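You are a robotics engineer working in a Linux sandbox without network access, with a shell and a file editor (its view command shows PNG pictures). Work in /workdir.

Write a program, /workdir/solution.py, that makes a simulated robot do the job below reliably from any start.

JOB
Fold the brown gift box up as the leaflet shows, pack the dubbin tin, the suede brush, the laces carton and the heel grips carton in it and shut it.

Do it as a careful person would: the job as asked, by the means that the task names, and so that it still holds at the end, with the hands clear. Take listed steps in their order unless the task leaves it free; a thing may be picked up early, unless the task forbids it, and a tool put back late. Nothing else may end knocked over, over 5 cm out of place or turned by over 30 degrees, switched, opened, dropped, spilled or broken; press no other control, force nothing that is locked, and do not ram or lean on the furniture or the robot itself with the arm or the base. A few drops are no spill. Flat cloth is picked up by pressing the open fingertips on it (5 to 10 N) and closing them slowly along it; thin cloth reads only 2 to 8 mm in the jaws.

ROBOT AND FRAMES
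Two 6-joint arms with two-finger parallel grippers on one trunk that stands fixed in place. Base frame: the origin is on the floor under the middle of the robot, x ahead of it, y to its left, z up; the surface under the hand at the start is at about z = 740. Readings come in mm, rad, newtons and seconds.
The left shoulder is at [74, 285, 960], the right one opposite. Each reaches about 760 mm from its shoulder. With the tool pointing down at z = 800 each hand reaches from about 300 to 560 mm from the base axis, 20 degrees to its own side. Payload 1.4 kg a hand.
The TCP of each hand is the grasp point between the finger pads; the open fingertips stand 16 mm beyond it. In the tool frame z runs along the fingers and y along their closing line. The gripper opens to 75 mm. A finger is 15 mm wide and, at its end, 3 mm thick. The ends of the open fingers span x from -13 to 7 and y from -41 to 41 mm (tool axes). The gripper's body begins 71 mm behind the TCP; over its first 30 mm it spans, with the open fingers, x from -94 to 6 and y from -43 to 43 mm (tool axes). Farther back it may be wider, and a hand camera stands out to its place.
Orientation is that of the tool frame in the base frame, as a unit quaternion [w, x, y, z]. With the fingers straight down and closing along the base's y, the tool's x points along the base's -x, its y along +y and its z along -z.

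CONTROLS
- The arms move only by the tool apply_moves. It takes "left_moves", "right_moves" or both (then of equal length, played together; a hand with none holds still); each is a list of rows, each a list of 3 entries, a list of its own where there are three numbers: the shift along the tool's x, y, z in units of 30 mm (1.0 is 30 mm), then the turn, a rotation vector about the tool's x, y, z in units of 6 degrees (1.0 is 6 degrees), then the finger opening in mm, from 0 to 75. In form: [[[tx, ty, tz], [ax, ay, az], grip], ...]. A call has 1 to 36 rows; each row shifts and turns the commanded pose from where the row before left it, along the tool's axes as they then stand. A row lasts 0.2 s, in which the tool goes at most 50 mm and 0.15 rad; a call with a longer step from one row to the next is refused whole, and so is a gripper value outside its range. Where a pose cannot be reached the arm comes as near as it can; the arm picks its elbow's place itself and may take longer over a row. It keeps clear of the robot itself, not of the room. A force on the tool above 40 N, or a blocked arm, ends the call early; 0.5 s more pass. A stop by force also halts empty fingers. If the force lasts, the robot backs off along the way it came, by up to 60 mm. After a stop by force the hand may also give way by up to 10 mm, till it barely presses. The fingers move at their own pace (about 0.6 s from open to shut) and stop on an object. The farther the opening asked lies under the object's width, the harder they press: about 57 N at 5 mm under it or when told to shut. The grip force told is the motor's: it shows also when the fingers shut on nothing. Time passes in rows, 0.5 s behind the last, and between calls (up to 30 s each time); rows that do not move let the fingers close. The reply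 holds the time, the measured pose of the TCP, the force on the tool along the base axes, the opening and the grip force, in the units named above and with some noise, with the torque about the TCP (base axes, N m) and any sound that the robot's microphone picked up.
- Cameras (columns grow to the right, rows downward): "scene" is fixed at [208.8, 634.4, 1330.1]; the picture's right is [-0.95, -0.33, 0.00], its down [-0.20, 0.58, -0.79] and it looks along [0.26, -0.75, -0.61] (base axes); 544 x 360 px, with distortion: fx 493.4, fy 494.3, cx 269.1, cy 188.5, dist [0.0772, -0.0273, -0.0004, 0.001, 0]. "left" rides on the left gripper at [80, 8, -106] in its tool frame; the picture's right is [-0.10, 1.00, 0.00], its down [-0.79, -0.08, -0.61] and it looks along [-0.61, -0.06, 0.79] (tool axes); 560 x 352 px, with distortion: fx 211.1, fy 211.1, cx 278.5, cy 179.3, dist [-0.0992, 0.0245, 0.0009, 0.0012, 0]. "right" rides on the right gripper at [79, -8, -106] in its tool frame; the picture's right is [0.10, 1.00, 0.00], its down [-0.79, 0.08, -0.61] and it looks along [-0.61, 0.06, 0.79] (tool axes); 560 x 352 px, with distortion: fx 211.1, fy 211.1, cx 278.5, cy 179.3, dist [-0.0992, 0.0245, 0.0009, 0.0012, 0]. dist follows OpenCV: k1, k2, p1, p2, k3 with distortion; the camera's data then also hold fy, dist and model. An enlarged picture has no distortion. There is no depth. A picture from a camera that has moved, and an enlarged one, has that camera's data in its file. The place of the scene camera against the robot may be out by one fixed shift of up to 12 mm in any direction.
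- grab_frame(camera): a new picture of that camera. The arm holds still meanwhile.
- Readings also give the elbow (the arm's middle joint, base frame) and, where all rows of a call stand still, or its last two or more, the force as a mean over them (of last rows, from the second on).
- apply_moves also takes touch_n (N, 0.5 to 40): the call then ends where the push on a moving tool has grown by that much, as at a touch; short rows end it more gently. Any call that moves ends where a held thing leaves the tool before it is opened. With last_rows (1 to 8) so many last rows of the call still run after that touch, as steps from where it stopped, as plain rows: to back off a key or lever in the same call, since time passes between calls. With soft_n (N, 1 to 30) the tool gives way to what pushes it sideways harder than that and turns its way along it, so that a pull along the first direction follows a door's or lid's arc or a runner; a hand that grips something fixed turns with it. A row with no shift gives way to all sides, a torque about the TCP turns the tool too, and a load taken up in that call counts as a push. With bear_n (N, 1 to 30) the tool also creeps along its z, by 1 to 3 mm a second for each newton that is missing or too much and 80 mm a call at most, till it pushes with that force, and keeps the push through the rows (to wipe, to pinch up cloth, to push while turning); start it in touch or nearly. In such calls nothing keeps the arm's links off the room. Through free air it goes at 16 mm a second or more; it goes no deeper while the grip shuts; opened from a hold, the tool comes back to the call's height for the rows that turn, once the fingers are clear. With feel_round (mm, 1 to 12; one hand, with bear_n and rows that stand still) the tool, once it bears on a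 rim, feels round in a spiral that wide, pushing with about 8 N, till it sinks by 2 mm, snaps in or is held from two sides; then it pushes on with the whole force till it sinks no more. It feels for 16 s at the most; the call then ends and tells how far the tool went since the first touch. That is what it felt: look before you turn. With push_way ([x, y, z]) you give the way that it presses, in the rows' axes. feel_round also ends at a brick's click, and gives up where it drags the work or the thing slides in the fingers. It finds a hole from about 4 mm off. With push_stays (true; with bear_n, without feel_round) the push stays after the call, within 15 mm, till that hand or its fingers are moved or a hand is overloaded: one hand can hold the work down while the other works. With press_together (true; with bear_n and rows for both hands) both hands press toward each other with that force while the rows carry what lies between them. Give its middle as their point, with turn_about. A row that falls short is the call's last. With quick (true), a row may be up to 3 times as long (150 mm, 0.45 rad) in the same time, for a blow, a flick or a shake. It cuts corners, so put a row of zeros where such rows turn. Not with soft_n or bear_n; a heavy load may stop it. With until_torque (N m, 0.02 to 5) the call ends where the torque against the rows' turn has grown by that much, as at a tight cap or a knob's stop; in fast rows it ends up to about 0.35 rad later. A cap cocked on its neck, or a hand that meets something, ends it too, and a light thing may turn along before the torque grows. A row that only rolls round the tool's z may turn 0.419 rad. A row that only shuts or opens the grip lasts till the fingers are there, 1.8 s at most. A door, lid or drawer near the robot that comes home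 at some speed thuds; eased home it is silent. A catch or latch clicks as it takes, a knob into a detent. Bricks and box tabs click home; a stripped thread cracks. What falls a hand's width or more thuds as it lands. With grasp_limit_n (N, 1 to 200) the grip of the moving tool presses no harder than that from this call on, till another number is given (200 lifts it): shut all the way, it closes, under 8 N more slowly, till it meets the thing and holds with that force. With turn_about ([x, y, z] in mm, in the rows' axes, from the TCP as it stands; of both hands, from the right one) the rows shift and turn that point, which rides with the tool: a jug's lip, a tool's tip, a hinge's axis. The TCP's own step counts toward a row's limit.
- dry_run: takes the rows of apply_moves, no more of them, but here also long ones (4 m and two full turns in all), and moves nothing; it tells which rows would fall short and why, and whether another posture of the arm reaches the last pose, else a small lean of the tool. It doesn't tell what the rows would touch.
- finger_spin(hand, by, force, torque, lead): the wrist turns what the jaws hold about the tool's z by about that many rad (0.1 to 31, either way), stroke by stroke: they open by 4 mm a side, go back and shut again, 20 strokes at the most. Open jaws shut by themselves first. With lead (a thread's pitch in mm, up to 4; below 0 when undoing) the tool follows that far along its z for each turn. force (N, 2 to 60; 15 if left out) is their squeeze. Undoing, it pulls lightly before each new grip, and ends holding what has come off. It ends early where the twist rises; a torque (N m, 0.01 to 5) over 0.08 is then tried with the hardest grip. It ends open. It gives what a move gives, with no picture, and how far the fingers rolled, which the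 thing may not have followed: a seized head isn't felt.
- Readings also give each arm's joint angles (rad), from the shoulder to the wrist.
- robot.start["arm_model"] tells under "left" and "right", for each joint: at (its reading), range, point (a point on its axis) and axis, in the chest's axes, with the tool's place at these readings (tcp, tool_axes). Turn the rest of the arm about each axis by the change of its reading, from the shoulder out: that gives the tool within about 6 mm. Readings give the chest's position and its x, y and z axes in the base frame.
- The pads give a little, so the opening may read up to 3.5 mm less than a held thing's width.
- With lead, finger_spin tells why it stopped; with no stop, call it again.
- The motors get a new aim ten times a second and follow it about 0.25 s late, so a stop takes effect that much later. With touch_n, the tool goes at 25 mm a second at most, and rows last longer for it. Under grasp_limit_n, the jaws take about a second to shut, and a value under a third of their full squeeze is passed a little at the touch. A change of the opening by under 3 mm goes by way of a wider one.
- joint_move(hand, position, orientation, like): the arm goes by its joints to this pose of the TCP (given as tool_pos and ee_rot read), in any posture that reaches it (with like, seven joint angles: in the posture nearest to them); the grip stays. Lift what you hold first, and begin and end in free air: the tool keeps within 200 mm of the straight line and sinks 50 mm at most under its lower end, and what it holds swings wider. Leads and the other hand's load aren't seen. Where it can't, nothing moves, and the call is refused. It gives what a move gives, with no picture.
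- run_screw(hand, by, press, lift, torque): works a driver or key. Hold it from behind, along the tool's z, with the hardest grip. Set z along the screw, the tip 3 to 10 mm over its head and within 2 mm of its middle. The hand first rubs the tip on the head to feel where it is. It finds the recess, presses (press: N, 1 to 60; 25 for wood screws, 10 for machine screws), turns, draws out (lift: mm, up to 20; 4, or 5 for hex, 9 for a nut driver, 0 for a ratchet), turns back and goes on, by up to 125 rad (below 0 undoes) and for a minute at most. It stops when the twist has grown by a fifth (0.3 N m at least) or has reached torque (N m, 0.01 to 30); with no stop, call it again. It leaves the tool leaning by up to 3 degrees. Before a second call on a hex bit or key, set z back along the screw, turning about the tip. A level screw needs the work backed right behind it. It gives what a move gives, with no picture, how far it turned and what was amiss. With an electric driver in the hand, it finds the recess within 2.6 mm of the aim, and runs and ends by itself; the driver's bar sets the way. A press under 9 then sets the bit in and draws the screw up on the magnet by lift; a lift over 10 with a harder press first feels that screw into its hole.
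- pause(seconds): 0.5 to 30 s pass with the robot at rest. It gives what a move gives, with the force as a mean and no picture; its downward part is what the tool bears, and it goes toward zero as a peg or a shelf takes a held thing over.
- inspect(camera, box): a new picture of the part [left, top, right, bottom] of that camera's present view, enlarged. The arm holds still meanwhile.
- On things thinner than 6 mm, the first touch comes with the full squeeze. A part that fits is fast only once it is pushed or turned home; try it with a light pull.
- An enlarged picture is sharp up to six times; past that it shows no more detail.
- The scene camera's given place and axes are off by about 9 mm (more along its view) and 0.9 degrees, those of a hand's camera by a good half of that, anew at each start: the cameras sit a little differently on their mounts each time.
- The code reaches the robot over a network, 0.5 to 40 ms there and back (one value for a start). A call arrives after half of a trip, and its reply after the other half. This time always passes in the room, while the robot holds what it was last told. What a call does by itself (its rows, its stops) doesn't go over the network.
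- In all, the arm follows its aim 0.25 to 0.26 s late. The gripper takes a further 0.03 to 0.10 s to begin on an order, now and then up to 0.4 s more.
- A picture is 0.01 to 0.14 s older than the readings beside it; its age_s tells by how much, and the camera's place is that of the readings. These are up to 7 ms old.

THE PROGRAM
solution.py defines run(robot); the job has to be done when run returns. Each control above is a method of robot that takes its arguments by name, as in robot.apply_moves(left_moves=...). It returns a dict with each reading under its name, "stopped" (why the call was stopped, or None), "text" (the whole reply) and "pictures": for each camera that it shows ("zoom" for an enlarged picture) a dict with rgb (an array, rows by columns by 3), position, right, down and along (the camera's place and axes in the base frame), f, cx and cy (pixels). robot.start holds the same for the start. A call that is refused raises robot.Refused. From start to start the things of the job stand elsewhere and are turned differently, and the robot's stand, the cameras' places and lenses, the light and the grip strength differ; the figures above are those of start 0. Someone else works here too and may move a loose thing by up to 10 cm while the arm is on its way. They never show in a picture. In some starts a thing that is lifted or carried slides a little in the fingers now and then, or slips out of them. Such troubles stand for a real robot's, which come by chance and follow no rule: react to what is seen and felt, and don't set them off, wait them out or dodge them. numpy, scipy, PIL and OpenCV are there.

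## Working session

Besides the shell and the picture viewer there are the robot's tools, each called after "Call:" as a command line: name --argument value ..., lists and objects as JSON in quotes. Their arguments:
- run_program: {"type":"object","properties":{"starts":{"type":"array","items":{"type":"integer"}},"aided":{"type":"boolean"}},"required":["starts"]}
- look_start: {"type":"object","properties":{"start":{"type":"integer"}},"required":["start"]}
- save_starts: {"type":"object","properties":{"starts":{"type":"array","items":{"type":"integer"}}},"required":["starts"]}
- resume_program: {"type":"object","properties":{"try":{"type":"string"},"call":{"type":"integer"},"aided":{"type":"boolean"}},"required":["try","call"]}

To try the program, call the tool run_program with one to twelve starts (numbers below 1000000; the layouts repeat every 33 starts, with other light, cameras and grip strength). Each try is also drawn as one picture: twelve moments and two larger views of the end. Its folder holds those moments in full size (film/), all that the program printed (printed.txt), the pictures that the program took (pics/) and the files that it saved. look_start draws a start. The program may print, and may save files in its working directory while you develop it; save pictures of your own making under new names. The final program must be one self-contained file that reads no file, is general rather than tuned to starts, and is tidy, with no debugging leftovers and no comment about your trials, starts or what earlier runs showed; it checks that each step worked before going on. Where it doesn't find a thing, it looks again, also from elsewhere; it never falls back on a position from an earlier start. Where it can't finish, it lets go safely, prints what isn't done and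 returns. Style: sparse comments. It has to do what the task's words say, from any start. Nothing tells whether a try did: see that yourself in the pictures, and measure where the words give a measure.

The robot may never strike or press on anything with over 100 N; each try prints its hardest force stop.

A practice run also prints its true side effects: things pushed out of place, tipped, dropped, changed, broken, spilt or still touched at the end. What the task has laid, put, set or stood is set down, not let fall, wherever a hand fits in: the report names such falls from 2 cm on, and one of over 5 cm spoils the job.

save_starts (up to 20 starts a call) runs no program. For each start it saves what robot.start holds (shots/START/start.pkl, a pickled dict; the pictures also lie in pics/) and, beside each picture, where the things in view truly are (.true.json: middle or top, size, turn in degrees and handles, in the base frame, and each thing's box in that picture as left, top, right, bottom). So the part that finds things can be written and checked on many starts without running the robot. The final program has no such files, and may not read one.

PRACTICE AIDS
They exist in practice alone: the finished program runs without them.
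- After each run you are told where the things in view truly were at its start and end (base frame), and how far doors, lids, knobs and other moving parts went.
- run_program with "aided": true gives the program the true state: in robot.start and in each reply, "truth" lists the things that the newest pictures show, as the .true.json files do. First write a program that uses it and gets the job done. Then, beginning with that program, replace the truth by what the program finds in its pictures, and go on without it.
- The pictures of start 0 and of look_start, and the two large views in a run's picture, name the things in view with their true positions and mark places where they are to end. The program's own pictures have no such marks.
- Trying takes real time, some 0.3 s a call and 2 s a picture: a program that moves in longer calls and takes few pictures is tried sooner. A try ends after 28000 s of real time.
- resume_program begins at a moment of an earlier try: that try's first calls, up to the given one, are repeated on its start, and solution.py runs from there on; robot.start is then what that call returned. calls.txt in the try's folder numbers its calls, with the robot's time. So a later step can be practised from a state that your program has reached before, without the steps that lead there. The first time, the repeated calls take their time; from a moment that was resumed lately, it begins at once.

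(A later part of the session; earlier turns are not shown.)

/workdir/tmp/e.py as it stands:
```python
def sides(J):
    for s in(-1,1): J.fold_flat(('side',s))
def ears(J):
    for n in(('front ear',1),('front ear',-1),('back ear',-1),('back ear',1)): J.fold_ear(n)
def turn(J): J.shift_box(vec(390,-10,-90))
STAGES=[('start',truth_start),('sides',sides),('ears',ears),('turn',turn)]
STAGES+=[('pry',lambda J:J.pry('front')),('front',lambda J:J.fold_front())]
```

Call:
resume_program --try "047_start4" --call 183 --aided true

```text
start 4: the program ran to its end; ended at 401 s after 39 calls; force stops 0; side effects: gift inner is still touched; picture: runs/048_start4/film.png
truly, at the start (base frame, mm): brown gift box middle [369.0, -44.0, 741.0], turned -91.0 degrees; dubbin tin middle [432.0, 230.0, 751.0], turned 20.0 degrees; brown gift box inside top [370.0, -44.0, 743.0], turned -91.0 degrees; suede brush middle [327.0, 188.0, 753.0], turned 8.0 degrees; laces carton middle [494.0, -262.0, 749.0], turned 38.0 degrees; heel grips carton middle [277.0, -295.0, 749.0], turned 24.0 degrees; brown gift box right front ear middle [275.0, -165.0, 741.0], turned to -0.0 degrees (shut 90.0, open 0.0); brown gift box right side middle [366.0, -168.0, 741.0], turned to 0.0 degrees (shut 90.0, open 0.0); brown gift box front wall middle [279.0, -43.0, 741.0], turned to -0.0 degrees (shut 90.0, open 0.0); brown gift box wall top middle [255.0, -42.0, 741.0], turned to -0.0 degrees (shut 90.0, open 0.0); brown gift box inner wall middle [230.0, -41.0, 741.0], turned to 0.0 degrees (shut 90.0, open 0.0); brown gift box left front ear middle [280.0, 80.0, 741.0], turned to -0.0 degrees (shut 90.0, open 0.0); brown gift box right back ear middle [455.0, -169.0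, 741.0], turned to 0.0 degrees (shut 90.0, open 0.0); brown gift box left side middle [371.0, 79.0, 741.0], turned to 0.0 degrees (shut 90.0, open 0.0); brown gift box back wall middle [458.0, -46.0, 741.0], turned to -0.0 degrees (shut 90.0, open 0.0); brown gift box left back ear middle [460.0, 77.0, 741.0], turned to 0.0 degrees (shut 90.0, open 0.0)
truly, at the end (base frame, mm): brown gift box middle [393.0, -9.0, 742.0], turned -179.0 degrees; dubbin tin middle [432.0, 230.0, 751.0], turned 20.0 degrees; brown gift box inside top [393.0, -11.0, 743.0], turned -179.0 degrees; suede brush middle [327.0, 188.0, 753.0], turned 8.0 degrees; laces carton middle [450.0, -319.0, 749.0], turned 74.0 degrees; heel grips carton middle [277.0, -295.0, 749.0], turned 24.0 degrees; brown gift box inner wall middle [391.0, 85.0, 802.0], turned to 18.0 degrees (shut 90.0, open 0.0); brown gift box wall top middle [391.0, 87.0, 778.0], turned to 29.9 degrees (shut 90.0, open 0.0); brown gift box front wall middle [391.0, 73.0, 758.0], turned to 49.5 degrees (shut 90.0, open 0.0); brown gift box right back ear middle [314.0, -78.0, 766.0], turned to 83.7 degrees (shut 90.0, open 0.0); brown gift box back wall middle [395.0, -98.0, 742.0], turned to 0.3 degrees (shut 90.0, open 0.0); brown gift box right front ear middle [314.0, 57.0, 767.0], turned to 81.5 degrees (shut 90.0, open 0.0); brown gift box left front ear middle [468.0, 59.0, 765.0], turned to 84.9 degrees (shut 90.0, open 0.0); brown gift box left back ear middle [474.0, -75.0, 765.0], turned to 83.4 degrees (shut 90.0, open 0.0); brown gift box right side middle [288.0, -11.0, 763.0], turned to 81.6 degrees (shut 90.0, open 0.0); brown gift box left side middle [496.0, -7.0, 763.0], turned to 85.0 degrees (shut 90.0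, open 0.0)
truly, parts that move: brown gift box right front ear turns from 90 (shut) to 0 (open) degrees: -0 at the start, -0 to 99.9 on the way, 81.5 at the end; brown gift box right side turns from 90 (shut) to 0 (open) degrees: 0 at the start, 0 to 90 on the way, 81.6 at the end; brown gift box front wall turns from 90 (shut) to 0 (open) degrees: -0 at the start, -0.2 to 92.3 on the way, 49.5 at the end; brown gift box wall top turns from 90 (shut) to 0 (open) degrees: -0 at the start, -0.1 to 97.7 on the way, 29.9 at the end; brown gift box inner wall turns from 90 (shut) to 0 (open) degrees: 0 at the start, -0.3 to 47.8 on the way, 18 at the end; brown gift box left front ear turns from 90 (shut) to 0 (open) degrees: -0 at the start, -0 to 115.1 on the way, 84.9 at the end; brown gift box right back ear turns from 90 (shut) to 0 (open) degrees: 0 at the start, 0 to 83.8 on the way, 83.7 at the end; brown gift box left side turns from 90 (shut) to 0 (open) degrees: 0 at the start, 0 to 90 on the way, 85 at the end
resumed pry 183
way front left 10.0 {'flip': 1, 'lean': 0} [45.  0.  3.] [-0.4  0.4 -0.8]
185 look left True q=0.43 n=208 box[391, -6, 742]y-89t0 wt=6 Rfe=81 Lfe=84 Rs=77 Ls=86
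189 look left True q=0.36 n=175 box[392, -4, 741]y-89t0 wt=6 Rbe=84 Lbe=84 Rs=77 Rfe=81 Lfe=84
195 sweep at [-135.1    6.8   42.6] err [4.8 6.8 2.6] F [-6.8 -0.4 -3.1] w 32.1 2.5 box[392, -4, 741]y-89t0 iw=12 wt=23 fw=16 Rbe=84 Lbe=83 Lfe=84 Rfe=81 Rs=77
197 sweep at [-51.8   4.2  83.3] err [17.2  4.2  3.9] F [-8.2 -9.1 -1.1] w 31.9 1.3 box[392, -4, 741]y-89t0 iw=7 wt=16 Rbe=84 fw=88 Lbe=83 Rs=77 Lfe=89 Rfe=89
199 sweep at [-24.8   3.2  69.5] err [20.2  3.2 -1.7] F [-8.5 -7.5  5.2] w 31.9 1.0 box[392, -4, 741]y-89t0 iw=15 wt=40 Rbe=84 fw=92 Lbe=83 Lfe=115 Rs=78 Rfe=100
201 sweep at [-34.    3.7  15. ] err [  1.8   3.7 -15. ] F [2.8 0.6 7.9] w 31.5 0.1 box[392, -4, 741]y-89t0 iw=43 wt=98 fw=88 Rbe=84 Rfe=90 Lfe=90 Lbe=83 Rs=90 Ls=90
204 back at [-107.9   -5.7  100.4] err [ 1.6 -5.7 -1.1] F [-0.  -1.  -4.3] w 31.7 0.0 box[392, -4, 741]y-89t0 Rbe=84 iw=25 wt=56 Lbe=83 fw=49 Rs=85 Rfe=82 Ls=86
206 again at [-112.9   -2.5   64.9] err [ 2.6 -2.5 -0.6] F [1.3 0.8 2.1] w 55.6 0.1 box[392, -4, 741]y-89t0 wt=56 Rbe=84 iw=25 fw=49 Lbe=83 Rs=85 Rfe=82 Lfe=85
208 again at [-57.4  -2.9  70.6] err [ 5.1 -2.9  1.1] F [-4.3 -8.6  0.4] w 55.6 0.1 box[392, -4, 741]y-89t0 iw=25 wt=56 fw=49 Rbe=84 Lbe=83 Rfe=82 Lfe=85 Rs=84
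210 again at [-48.4   2.4  31. ] err [-15.6   2.4 -16.4] F [-5.9 -5.8  3.7] w 55.9 1.2 box[392, -4, 741]y-89t0 iw=25 wt=68 fw=18 Rbe=84 Rfe=82 Lfe=85 Lbe=83 Rs=84
212 tuck at [-66.2  -9.    2.3] err [-30.4  -9.  -27.7] F [-7.3 -7.7  3.7] w 39.3 0.3 box[392, -4, 741]y-89t0 fw=25 wt=58 iw=25 Rbe=84 Rfe=82 Lfe=85 Lbe=83 Rs=84
214 tuck at [-71.   -9.    9.2] err [-25.5  -9.  -10. ] F [-7.  -5.6  4. ] w 23.9 5.5 box[392, -4, 741]y-89t0 fw=47 wt=54 iw=22 Rbe=84 Rfe=82 Lfe=85 Lbe=83 Rs=84
216 tuck at [-71.6  -8.9  17.3] err [-13.2  -8.9   2.5] F [-6.1 -6.5  4.5] w 12.6 13.5 box[392, -4, 741]y-89t0 wt=30 fw=68 iw=14 Rfe=85 Rbe=84 Lfe=86 Lbe=83 Rs=82
218 squeeze at [-65.8  -7.8  21.5] err [-1.8 -7.8  2. ] F [-0.1  1.  -2.9] w 2.1 50.8 box[392, -4, 741]y-89t0 fw=90 iw=5 Rfe=90 Rbe=84 Lfe=90 Lbe=83 Rs=82
221 look left False q=0.28 n=212 box[393, -9, 742]y-89t0 iw=18 wt=30 fw=50 Rfe=82 Rbe=84 Lfe=85 Lbe=83 Rs=82 Ls=85
CKPT front call 222
```

```bash
cd /workdir; cat order.txt; wc -l src/*.py tmp/head.py tmp/e.py
```

```text
kin model motion fit world plan moves job
  263 src/fit.py
  217 src/job.py
  115 src/kin.py
   94 src/model.py
  166 src/motion.py
  232 src/moves.py
  104 src/plan.py
   98 src/world.py
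   76 tmp/head.py
    7 tmp/e.py
 1372 total
```

```bash
cd /workdir; cat src/moves.py
```

```text
# ---------------------------------------------------------------- the moves of the folds, in the box frame

FRONT = ["front", "rim", "inner"]


def crease_frame(name, angles=None):
    """x along the crease, y the way its panel lies when flat, z the way it rises."""
    parent, point, axis, _ = PANELS[name]
    a = vec(*axis, 0)
    return panel_pose(parent, angles or {}) @ pose(np.c_[a, np.cross(EZ, a), EZ], (*point, CARD / 2))


def polar(r, deg, aside=0.0):
    """A place r along a panel folded by deg, and that far off its outer face."""
    a = math.radians(deg)
    return vec(r * math.cos(a) + aside * math.sin(a), r * math.sin(a) - aside * math.cos(a))


def tool_at(R, point, at):
    return pose(R, np.asarray(point, float) - R @ at)


def holds(points, force):
    """Ways to press the card down with the shut fingertips."""
    out = []
    for point, azimuth, tilt, roll in product(points, range(0, 360, 45), (15, 35), range(0, 360, 90)):
        R = rot(EZ, azimuth) @ rot(EY, -tilt) @ rot(EZ, roll) @ DOWN
        at = vec(1, 0, TIP) - (5, 2.5, 0) * np.sign(R[2].round(3))
        out.append(Step(tool_at(R, (*point, CARD), at), 0, force, at))
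    return out


class Across:
    """A hand set to a crease, closing across it. Places and forces are (y, z) in the crease's frame."""

    def __init__(self, name, flip, lean, along):
        self.frame, self.flip, self.lean = crease_frame(name) @ pose(p=along * EX), flip, lean
        self.touching = {"front": FRONT, "rim": FRONT}.get(name, [name, *(n for n in FOLDS if PANELS[n][0] == name)])
        self.cost = 0.1 * abs(lean) + 0.02 * abs(along)

    def step(self, place, tilt, grip, finger, force=(0, 0)):
        """finger is how far outward of the jaws' middle the fingertips' line meets the place."""
        at = vec(1 + np.clip(self.lean, -5, 5), self.flip * finger, TIP)
        R = rot(EX, tilt) @ rot(EZ, 90 - 90 * self.flip) @ DOWN @ rot(EY, -self.lean)
        return Step(tool_at(R, (0, *place), at), grip, (0, *force), at).moved(self.frame)


class Pry(Across):
    """Pinching a flat panel between its cut edge and a fingertip behind its crease, and tipping it up."""

    def __init__(self, name, length, *way):
        super().__init__(name, *way)
        self.length, self.wide, self.tilt = length, length + 24, 34 if name == "rim" else 21

    def astride(self, slant, z, press=0.0, grip=None):
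        return self.step((self.wide / 2 - 17, z), slant, grip or self.wide, 0, (0, -press))

    def tipped(self, tilt, span, grip, press=22.0):
        return self.step((self.length - span, CARD / 2), tilt, grip, -span / 2, (0, -press))

    def sample(self):
        return [self.astride(-4, 30), self.astride(-8, 0, 11), self.tipped(self.tilt, self.wide - 10, self.wide)]


class Flat(Across):
    """Raising a panel that lies on the table, with the pad of the outer finger."""

    def __init__(self, name, length, moment, *way):
        super().__init__(name, *way)
        self.length, self.moment = length, moment

    def pad(self, place, force=(0, 0)):
        return self.step(place, -12, 32, 16, force)

    def above(self, z):
        return self.pad((self.length + 7, z))

    def arc(self, deg, share=1.0):
        r = 0.7 * self.length
        return self.pad(polar(r, deg, CARD / 2), polar(share * self.moment / r, deg + 90))

    def sweep(self):
        n, low, f = self.length, -CARD / 2, self.moment / self.length
        return [self.pad((n + 7, low), (0, -2)), self.pad((n - 2, low), (-1.6 * f, 0)),
                self.pad((0.85 * n, 0.4 * n), (-1.5 * f, 0)), self.pad((0.5 * n, 0.6 * n), (-f, 0)),
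                *[self.arc(deg) for deg in np.linspace(90, 150, 7)]]

    def sample(self):
        return [self.above(30), self.sweep()[1], *self.sweep()[4::3]]


class Front(Flat):
    """Raising the front wall and creasing its top over, then rolling the inner wall down between the jaws."""

    def __init__(self, *way):
        super().__init__("front", 88.9, 330, *way)

    @staticmethod
    def on_inner(deg, r=28):
        """A place on the inner wall when that has turned by deg from upright."""
        return polar(6.9, 90 + np.clip(deg - 12, 0, 105)) + (0, 43) + polar(r, 90 + deg, CARD / 2)

    def sweep(self):
        n, low = self.length, -CARD / 2
        return [self.pad((n + 7, low), (0, -2)), self.pad((n - 2, low), (-8, 0)),
                *[self.pad(polar(r, deg), (-f, 0)) for r, deg, f in ((86, 12, 7.5), (82, 28, 6), (79, 45, 5), (77, 62, 4.3), (77, 78, 4.2))],
                *[self.pad(self.on_inner(deg), polar(f, way)) for deg, f, way in (
                    (0, 6, 180), (20, 8.5, 195), (45, 9, 225), (70, 9.5, 255), (95, 10, 270), (120, 11, 272))]]

    def back(self):
        return [self.pad(p) for p in ((-28, 50), (-12, 66), (10, 76), (36, 74), (42, 100))]

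    def lead(self, place, force=(0, 0), tilt=-12, grip=56):
        return self.step(place, tilt, grip, -grip / 2 - 1.3, force)

    def again(self):
        return [self.lead((48, 100)), self.lead((48, 64)), self.lead((20, 66), (-0.5, 0)), self.lead((-5, 68), (-2, -0.5)),
                self.lead((-25, 60), (-3, -3)), self.lead(self.on_inner(90), (-1, -7))]

    def tuck(self):
        """The outer finger keeps the front wall up while the jaws draw the inner wall down to it."""
        out = []
        for deg, tilt in ((105, -12), (120, -10), (135, -7), (150, -4), (165, -2), (178, 0)):
            y, z = self.on_inner(deg)
            grip = CARD / 2 - y + max(0, 135 - deg) / 3
            out.append(self.step((y, z), tilt, grip, -grip / 2, (0, -11 * math.sin(math.radians(deg)))))
        return out

    def sample(self):
        return [self.above(30), *self.sweep()[1::3], *self.again()[::2], self.tuck()[-1]]


class Handle(Across):
    """Pinching an upright side."""

    def __init__(self, side, *way):
        super().__init__(("side", side), *way)
        self.touching = [("side", side)]

    def at(self, z, grip):
        return self.step((0, z), 0, grip, 0)


class Ear:
    """Pinching an ear of an upright side and turning it round with the wrist, from one angle to another."""

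    def __init__(self, name, flip, lean, first, last):
        self.frame, self.flip, self.lean = crease_frame(name, {("side", name[1]): 87}), flip, lean
        self.radius = (54.5 if name[0] == "front ear" else 49.5) - 17 + 2 * flip
        self.first, self.last, self.touching = first, last, [name, ("side", name[1])]
        self.cost = 0.1 * abs(lean) + 0.04 * first + 0.15 * (140 - last)

    def at(self, deg, grip, up=0.0):
        out, along = (self.frame[:3, 1:3] @ polar(1, a) for a in (deg, max(deg, self.first)))
        R = rot(EZ, heading(along * self.flip) + 180) @ DOWN @ rot(EY, -self.lean)
        radius = self.radius - 0.12 * max(self.first - deg, 0)
        return Step(tool_at(R, self.frame[:3, 3] + radius * out + up * EZ, vec(1, 0, TIP)), grip)

    def above(self, z):
        return self.at(-4, 36 + 0.6 * self.first, z)

    def close(self):
        return [self.at(-4 + (self.first + 4) * t, 6 + (30 + 0.6 * self.first) * (1 - t)) for t in (0.2, 0.4, 0.6, 0.8, 1)]

    def sweep(self):
        return [self.at(deg, 0) for deg in np.arange(self.last, self.first, -7)[::-1]]

    def sample(self):
        return [self.above(40), *[self.at(deg, 3) for deg in np.linspace(self.first, self.last, 5)]]


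def box_path(start, end, step=10.0):
    """Places of the box on its way, turning about the blank's middle, at most step degrees or 3 steps in mm apart."""
    turn = (end[2] - start[2] + 200) % 360 - 200
    a, b = (vec(*p[:2]) + polar(55, p[2]) for p in (start, end))
    n = math.ceil(max(abs(turn), np.linalg.norm(b - a) / 3, 1) / step)
    return [vec(*(a + t * (b - a) - polar(55, start[2] + t * turn)), wrap(start[2] + t * turn)) for t in np.linspace(0, 1, n + 1)]


def across(kind, alongs, *args):
    return [kind(*args, flip, lean, along) for flip in (1, -1) for lean in (0, 10, 20, 30, -10) for along in alongs]


def pry_moves(name):
    kind, s = name if isinstance(name, tuple) else (name, 0)
    if kind == "front":
        return across(Pry, (0, -18, 18), "rim", 45.9)
    return across(Pry, *{"side": ((0, -35, 35), name, 41.1), "wing": ((11 * s, -5 * s, 27 * s), name, 33.8),
                         "flap": ((0, -45, 45), name, 34)}[kind])


def fold_moves(name):
    """The ways to make a fold, and the ways for the other hand to hold the card meanwhile."""
    kind, s = name if isinstance(name, tuple) else (name, 0)
    if kind == "side":
        return across(Flat, (0, -35, 35), name, 41.1, 210), holds(product((-35, 0, 35), [-50 * s]), (0, 8 * s, -22))
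    if kind == "wing":
        return (across(Flat, (11 * s, -5 * s, 27 * s), name, 33.8, 185),
                holds(product((135, 175, 210), [-50 * s]), (0, 8 * s, -22)))
    if kind == "flap":
        return across(Flat, (0, -45, 45), name, 34, 300), holds(product((130, 160), (-50, 0, 50)), (11, 0, -26))
    if kind == "front":
        return across(Front, (0, -18, 18)), holds(product((15, 45), (-50, 0, 50)), (-4, 0, -24))
    ways = [Ear(name, *way) for way in product((1, -1), (-15, 0, 15, 30), (0, 25, 45), (140, 120))]
    far = (-130, -90) if kind == "back ear" else (110, 200)
    return ways, holds([*product((-35, 35), (-50 * s, 0)), *product(far, (-60, 0, 60))], (0, 0, -12))


def choose_one(arms, box, ways, room):
    """The best of the ways for one hand with the box at that pose: (merit, hand, way), or None."""
    tried = [(Trial(arms[hand], [s.moved(box) for s in way.sample()], room, way.touching).merit, hand, way)
             for hand in HANDS for way in ways]
    return max(((m - way.cost, hand, way) for m, hand, way in tried if m > 0), key=lambda t: t[0], default=None)


def choose(arms, box, ways, held, room):
    """The best pair of a way and a hold with the box at that pose: (merit, hand, way, hold), or None."""
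    best = None
    for hand in HANDS:
        tried = [(Trial(arms[hand], [s.moved(box) for s in way.keys], room, way.touching), way) for way in ways]
        tried = sorted((t for t in tried if t[0].merit > 0), key=lambda t: t[1].cost - t[0].merit)[:6]
        holders = [(Trial(arms[OTHER[hand]], [s.moved(box)], room, []), s) for s in held if tried]
        for trial, way in tried:
            for other, hold in holders:
                if other.merit > 0 and (best is None or min(trial.merit, other.merit) - way.cost > best[0]):
                    room_between = trial.beside(other)
                    value = min(trial.merit, other.merit, room_between / 2) - way.cost
                    if room_between > 0 and (best is None or value > best[0]):
                        best = value, hand, way, hold
    return best
```

```bash
cd /workdir; cat src/job.py; cat tmp/head.py; cat tmp/e.py
```

```text
# ---------------------------------------------------------------- the job

class Job:
    def __init__(self, robot):
        self.robot, self.rig = robot, Rig(robot)
        self.world = None
        self.blocks = []

    def room(self, box=None):
        return Room(self.world.box if box is None else box, self.world.angles, self.blocks)

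    def route(self, hand, goal):
        arm, room = self.rig.arm[hand], self.room()
        other = hull_at(OTHER[hand], self.rig.arm[OTHER[hand]].goal)

        def clearance(step):
            P = hull_at(hand, step)
            return min(room.clearance(P), apart(P, other) - 20)

        first = Step(arm.goal.T, goal.grip)
        need = min(25, room.clearance(hull_at(hand, first)), room.clearance(hull_at(hand, goal))) - 1
        best = min(need, 4), None
        for up, down in ((0, 0), (40, 0), (0, 40), (40, 40), (90, 40), (40, 90), (90, 90), (160, 160), (230, 230)):
            a, b = Step(raised(hand, first.T, up), goal.grip), Step(raised(hand, goal.T, down), goal.grip)
            path = by_joints(hand, first, a)[:99 * up] + by_joints(hand, a, b)[:-1] + [b][:down] + by_joints(hand, b, goal)
            if min(arm.room(s.T) for s in path) < 0:
                continue
            clear = min(map(clearance, path))
            if clear >= best[0]:
                best = clear, path
            if clear >= need:
                break
        return best[1]

    def travel(self, hand, goal):
        path = self.route(hand, goal)
        if path is None:
            aside = self.route(OTHER[hand], rest_step(OTHER[hand]))
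            if aside:
                self.rig.play(**{OTHER[hand]: aside})
                path = self.route(hand, goal)
        if path is None:
            raise Trouble(f"no free way for the {hand} hand")
        self.rig.play(**{hand: path})

    def rest(self, hand):
        if gap(self.rig.arm[hand].goal.T, rest_step(hand).T)[0] > 30:
            self.travel(hand, rest_step(hand))

    def do(self, hand, *steps, speed=8.0, turn=6.0, **options):
        """Plays steps that are given in the box frame."""
        return self.rig.play(**{hand: self.rig.line(hand, *(s.moved(self.world.box) for s in steps), speed=speed, turn=turn)}, **options)

    def look(self, hand):
        if not self.world.look(hand):
            raise Trouble("the box is not where it was")

    def shift_box(self, place):
        """Takes the box by an upright side and slides it to that place, with new holds as needed."""
        W, rig = self.world, self.rig
        for _ in range(7):
            path = box_path(W.place, place)
            if np.linalg.norm(W.place[:2] - place[:2]) < 12 and abs(wrap(W.place[2] - place[2])) < 4:
                return
            boxes = [W.box_at(p) for p in path]
            rooms = [self.room(b) for b in boxes]
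            best = 0, None
            for s, hand in product((1, -1), HANDS):
                for way in across(Handle, (0, -30, 30), s) if W.angles["side", s] > 60 else ():
                    merits = [Trial(rig.arm[hand], [way.at(z, 40).moved(W.box) for z in (20, 70)], rooms[0], way.touching).merit]
                    while merits[-1] > 0 and len(merits) <= len(boxes):
                        k = len(merits) - 1
                        merits.append(Trial(rig.arm[hand], [way.at(z, 40).moved(boxes[k]) for z in (20, 70)], rooms[k], way.touching).merit)
                    good = [m for m in merits if m > 0]
                    if len(good) > 2 and 6 * len(good) + min(good) - way.cost > best[0]:
                        best = 6 * len(good) + min(good) - way.cost, (hand, way, path[len(good) - 2])
            if best[1] is None:
                break
            hand, way, end = best[1]
            print("shift", hand, way.frame[:3, 3], way.flip, way.lean, end)
            self.rest(OTHER[hand])
            self.travel(hand, way.at(70, 40).moved(W.box))
            self.look(hand)
            self.do(hand, way.at(20, 40), speed=15)
            rig.settle(hand, 3)
            rig.grip(hand, 0, 25)
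            rig.play(**{hand: [way.at(20, 0).moved(W.box_at(p)) for p in box_path(W.place, end, 3)]})
            rig.settle(hand, 3)
            W.moved_to(inv(way.at(20, 0).T), rig.arm[hand].true())
            rig.grip(hand, 40, 200)
            self.do(hand, way.at(70, 40), speed=15)
            self.look(hand)
        raise Trouble("the box does not get to its place")

    def take_places(self, name):
        W, rig = self.world, self.rig
        ways, held = fold_moves(name)
        for way in ways:
            way.keys = way.sample()
        best = choose(rig.arm, W.box, ways, held, self.room())
        if best is None:
            raise Trouble(f"no way to reach the {name}")
        merit, hand, way, hold = best
        other = OTHER[hand]
        print("way", name, hand, round(merit, 1), {k: v for k, v in way.__dict__.items() if k in ("flip", "lean", "first", "last")}, move_pts(hold.T, hold.at), hold.T[:3, 2])
        self.travel(hand, way.above(45).moved(W.box))
        self.look(hand)
        self.travel(other, hold.slack(45).moved(W.box))
        self.do(other, hold.slack(2), hold, speed=12)
        return hand, way, hold

    def let_go(self, hand, hold):
        self.do(OTHER[hand], hold.slack(), hold.slack(60), speed=15)

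    def pry(self, name):
        """Leaves a gap under the panel's edge."""
        W, rig = self.world, self.rig
        best = choose_one(rig.arm, W.box, pry_moves(name), self.room())
        if best is None:
            raise Trouble(f"no way to reach the {name}")
        _, hand, way = best
        print("pry", name, best[:2], way.flip, way.lean, way.frame[:3, 3])
        arm, slant = rig.arm[hand], -2.5
        self.rest(OTHER[hand])
        self.travel(hand, way.astride(slant, 50).moved(W.box))
        self.look(hand)
        for _ in range(6):
            self.do(hand, way.astride(slant, 18), speed=12)
            self.look(hand)
            self.do(hand, way.astride(slant, 9), speed=5)
            rig.settle(hand)
            self.do(hand, way.astride(slant, 0), way.astride(slant, 0, 11), speed=3)
            before = arm.true()[:3, 3]
            self.do(hand, *[way.astride(slant, 0, 11, way.length + 3)] * 5, grasp_limit_n=10)
            span, outward = arm.width, (arm.true()[:3, 3] - before) @ (W.box @ way.frame)[:3, 1]
            print("   slant", slant, "span", round(span - way.length, 1), "outward", round(outward, 1), rig.last[hand + "_grip_force"])
            held = False
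            if span > way.length + 5:
                self.do(hand, way.astride(slant, 0, 22, span - 5), *[way.tipped(t, span, span - 5 - max(t, 0) / 5) for t in (-1, 2, *range(5, way.tilt, 4), way.tilt, way.tilt)],
                        grasp_limit_n=16)
                self.mark(hand, "tipped")
                held = rig.last[hand + "_grip_force"] > 3
                self.do(hand, way.tipped(6, span, span - 6, 12), *[way.tipped(6, span, way.wide, 2)] * 2)
            else:
                self.do(hand, *[way.astride(slant, 0, 2)] * 2)
            self.do(hand, way.astride(0, 22), speed=10)
            W.loosen(4, 2)
            if held:
                W.expect("rim" if name == "front" else name, 9, 3)
                return
            slant += 2 if span <= way.length + 5 and outward > 0 else -1.7
        raise Trouble(f"the {name} does not come up")

    def fold_flat(self, name, wait=12):
        self.pry(name)
        hand, way, hold = self.take_places(name)
        self.do(hand, way.above(15), speed=15)
        self.look(hand)
        self.do(hand, way.above(6), speed=5)
        self.rig.settle(hand)
        steps = way.sweep()
        self.do(hand, *steps[:5], speed=5)
        self.mark(hand, "up")
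        self.do(hand, *steps[5:], steps[-1], speed=6)
        self.mark(hand, "over")
        if wait:
            self.robot.pause(seconds=wait)
        self.do(hand, *[way.arc(deg, 0) for deg in (130, 110, 90, 70)], way.pad((22, 60)), speed=10)
        self.let_go(hand, hold)
        self.world.expect(name, 88, 8)
        self.look(hand)

    def fold_ear(self, name):
        hand, way, hold = self.take_places(name)
        self.do(hand, way.above(25), speed=15)
        self.look(hand)
        self.do(hand, way.above(0), speed=8)
        self.rig.settle(hand, 2)
        self.do(hand, *way.close(), grasp_limit_n=200)
        self.do(hand, *way.sweep(), way.sweep()[-1], turn=8, grasp_limit_n=25)
        self.mark(hand, "end")
        self.robot.pause(seconds=10)
        self.do(hand, *[way.at(deg, 0) for deg in np.linspace(way.last, 82, 7)], *[way.at(80, 28)] * 3, way.at(80, 28, 45), turn=8)
        self.let_go(hand, hold)
        self.world.expect(name, 85, 8)
        self.look(hand)

    def fold_front(self):
        hand, way, hold = self.take_places("front")
        self.do(hand, way.above(15), speed=15)
        self.look(hand)
        self.do(hand, way.above(6), speed=5)
        self.rig.settle(hand)
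        steps = way.sweep()
        for part in (steps[:4], steps[4:8], steps[8:10], steps[10:]):
            self.do(hand, *part, speed=6)
            self.mark(hand, "sweep")
        self.robot.pause(seconds=5)
        self.do(hand, *way.back(), speed=12)
        self.mark(hand, "back")
        steps = way.again()
        for part in (steps[:2], steps[2:4], steps[4:]):
            self.do(hand, *part, speed=10)
            self.mark(hand, "again")
        steps = way.tuck()
        for part in (steps[:2], steps[2:4], steps[4:]):
            self.do(hand, *part, part[-1], speed=5)
            self.mark(hand, "tuck")
        self.do(hand, *[way.step((-3.5, 18), 0, 0, 0)] * 3, grasp_limit_n=40)
        self.mark(hand, "squeeze")
        self.do(hand, *[way.step((-3.5, 18), 0, 30, 0)] * 3, way.step((-3.5, 70), 0, 30, 0))
        self.let_go(hand, hold)
        for name in ("front", "rim", "inner"):
            self.world.expect(name, 90, 3)
        self.look(hand)
import sys,glob,os,pickle,copy,traceback; sys.path.insert(0,'/workdir')
from dev import *
TN={'front':'front wall','rim':'wall top','inner':'inner wall','back':'back wall','lid':'lid','flap':'lid flap'}
for _s,_n in((1,'left'),(-1,'right')):
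    TN['side',_s]=_n+' side'; TN['front ear',_s]=_n+' front ear'; TN['back ear',_s]=_n+' back ear'; TN['wing',_s]=_n+' lid wing'
USE_TRUTH=True
def take_truth(W,r):
    T={t['name']:t for t in r.get('truth') or []}
    for k,n in TN.items():
        t=T.get('brown gift box '+n)
        if t: W.expect(k,t['now'],0)
    B=true_box(T.values(),pose,rot,EZ)
    if B is not None:
        W.mean[24:27]=B[0,3],B[1,3],heading(B[:3,0]); W.cov[24:27]=0; W.cov[:,24:27]=0; W.cov[24:27,24:27]=np.diag([1,1,.3])
_pic=World.picture
def _picture(W,hand):
    v=_pic(W,hand)
    W.rig.robot.meta[W.rig.robot.n]=dict(mean=W.mean.copy(),cov=W.cov.copy(),mount=W.rig.arm[hand].mount,travel=W.rig.arm[hand].travel.copy())
    if USE_TRUTH: take_truth(W,W.reply)
    return v
World.picture=_picture
_look=World.look
def _lk(W,hand,*a,**k):
    ok=_look(W,hand,*a,**k); print(W.rig.robot.n,'look',hand,ok,f'q={W.fit.quality:.2f} n={W.fit.count}',tsum(W.reply)); return ok or USE_TRUTH
World.look=_lk
def mark(J,h,tag='',cam=None,box=None):
    rig=J.rig; a=rig.arm[h]; W=J.world; snd=[l for l in rig.last['text'].split('\n') if 'sound' in l.lower() or 'click' in l.lower()]
    r=rig.robot.inspect(camera=cam or h,box=list(box)) if box else rig.robot.grab_frame(camera=cam or h)
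    T=inv(W.box)@a.true(); G=inv(W.box)@a.goal.T
    print(rig.robot.n,tag,'at',move_pts(T,a.goal.at),'err',move_pts(T,a.goal.at)-move_pts(G,a.goal.at),'F',a.force@W.box[:3,:3],'w',a.width,rig.last[h+'_grip_force'],tsum(r),*snd)
Job.mark=mark
def zoom(J,p=(0,0,20),half=90):
    v=View(J.scene0); c=v.pixels(move_pts(J.world.box,p)); c=np.clip(c,(half,half*.66),v.size-(half,half*.66))
    J.robot.inspect(camera='scene',box=[int(c[0]-half),int(c[1]-half*.66),int(c[0]+half),int(c[1]+half*.66)])
def ckpt(J,name):
    r=J.robot; r.pause(seconds=0.5); J.rig.note(r.log[-1][2])
    W={k:v for k,v in J.world.__dict__.items() if k not in('rig','fit','view','reply','seen')}
    arms={h:{**a.__dict__,'goal':a.goal.__dict__} for h,a in J.rig.arm.items()}
    j={k:v for k,v in J.__dict__.items() if k not in('robot','rig','world')}
    os.makedirs('/workdir/ck',exist_ok=True)
    pickle.dump((name,r.n,W,arms,j),open(f"ck_{name}_{r.n}_{J.rig.last['clock']:.1f}.pkl",'wb')); print('CKPT',name,'call',r.n)
def restore(J):
    fs=sorted(glob.glob(f"/workdir/runs/*/ck_*_{J.robot.start['clock']:.1f}.pkl"),key=os.path.getmtime)
    name,n,W,arms,j=pickle.load(open(fs[-1],'rb')); J.robot.n=n; J.robot.n0=n
    J.world=World.__new__(World); J.world.__dict__.update(W); J.world.rig=J.rig; J.__dict__.update(j)
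    for h,a in arms.items():
        g=Step(np.eye(4),0); g.__dict__.update(a['goal']); J.rig.arm[h].__dict__.update({**a,'goal':g})
    print('resumed',name,n); return name
def run(robot):
    robot=Logged(robot); J=Job(robot); rig=J.rig
    robot.extra=lambda:{h:(a.aim.copy(),a.goal.T.copy(),a.q_goal.copy(),a.way.copy()) for h,a in rig.arm.items()}
    try:
        done=restore(J) if robot.start['clock']>0.01 else None
        if done is None: J.scene0=robot.start['pictures']['scene']
        names=[n for n,_ in STAGES]
        for n,f in STAGES[names.index(done)+1 if done else 0:]:
            f(J); ckpt(J,n)
    except Trouble as e:
        print('TROUBLE',e, traceback.format_exc().split('\n')[-9:-2:2])
        for c in('scene','left','right'): print(tsum(robot.grab_frame(camera=c)))
    finally: robot.save()
def truth_start(J):
    B=true_box(J.robot.start['truth'],pose,rot,EZ)
    J.world=World(J.rig,(B[0,3],B[1,3],heading(B[:3,0])),(2,2,1))
    for t in J.robot.start['truth']:
        if t['name'] in('dubbin tin','suede brush','laces carton','heel grips carton'):
            J.blocks.append((pose(rot(EZ,t['yaw']),t['centre']),np.array([-.5,.5])[:,None]*t['size']))
    for h in HANDS:
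        J.rest(OTHER[h]); J.travel(h,Step(J.world.box@pose(DOWN,(-20,70*SIDE[h],130)),75)); J.look(h)
def tool(R,p,at=(0,0,TIP)):
    return pose(R,np.array(p,float)-R@np.array(at,float))
def dry(J,h,poses):
    A=J.rig.arm[h].aim; rows=[]
    for T in poses:
        D=inv(A)@T; rows.append([(D[:3,3]/30).tolist(),(np.degrees(logr(D[:3,:3]))/6).tolist(),60]); A=T
    return J.robot.dry_run(**{h+'_moves':rows})
def sides(J):
    for s in(-1,1): J.fold_flat(('side',s))
def ears(J):
    for n in(('front ear',1),('front ear',-1),('back ear',-1),('back ear',1)): J.fold_ear(n)
def turn(J): J.shift_box(vec(390,-10,-90))
STAGES=[('start',truth_start),('sides',sides),('ears',ears),('turn',turn)]
STAGES+=[('pry',lambda J:J.pry('front')),('front',lambda J:J.fold_front())]
```

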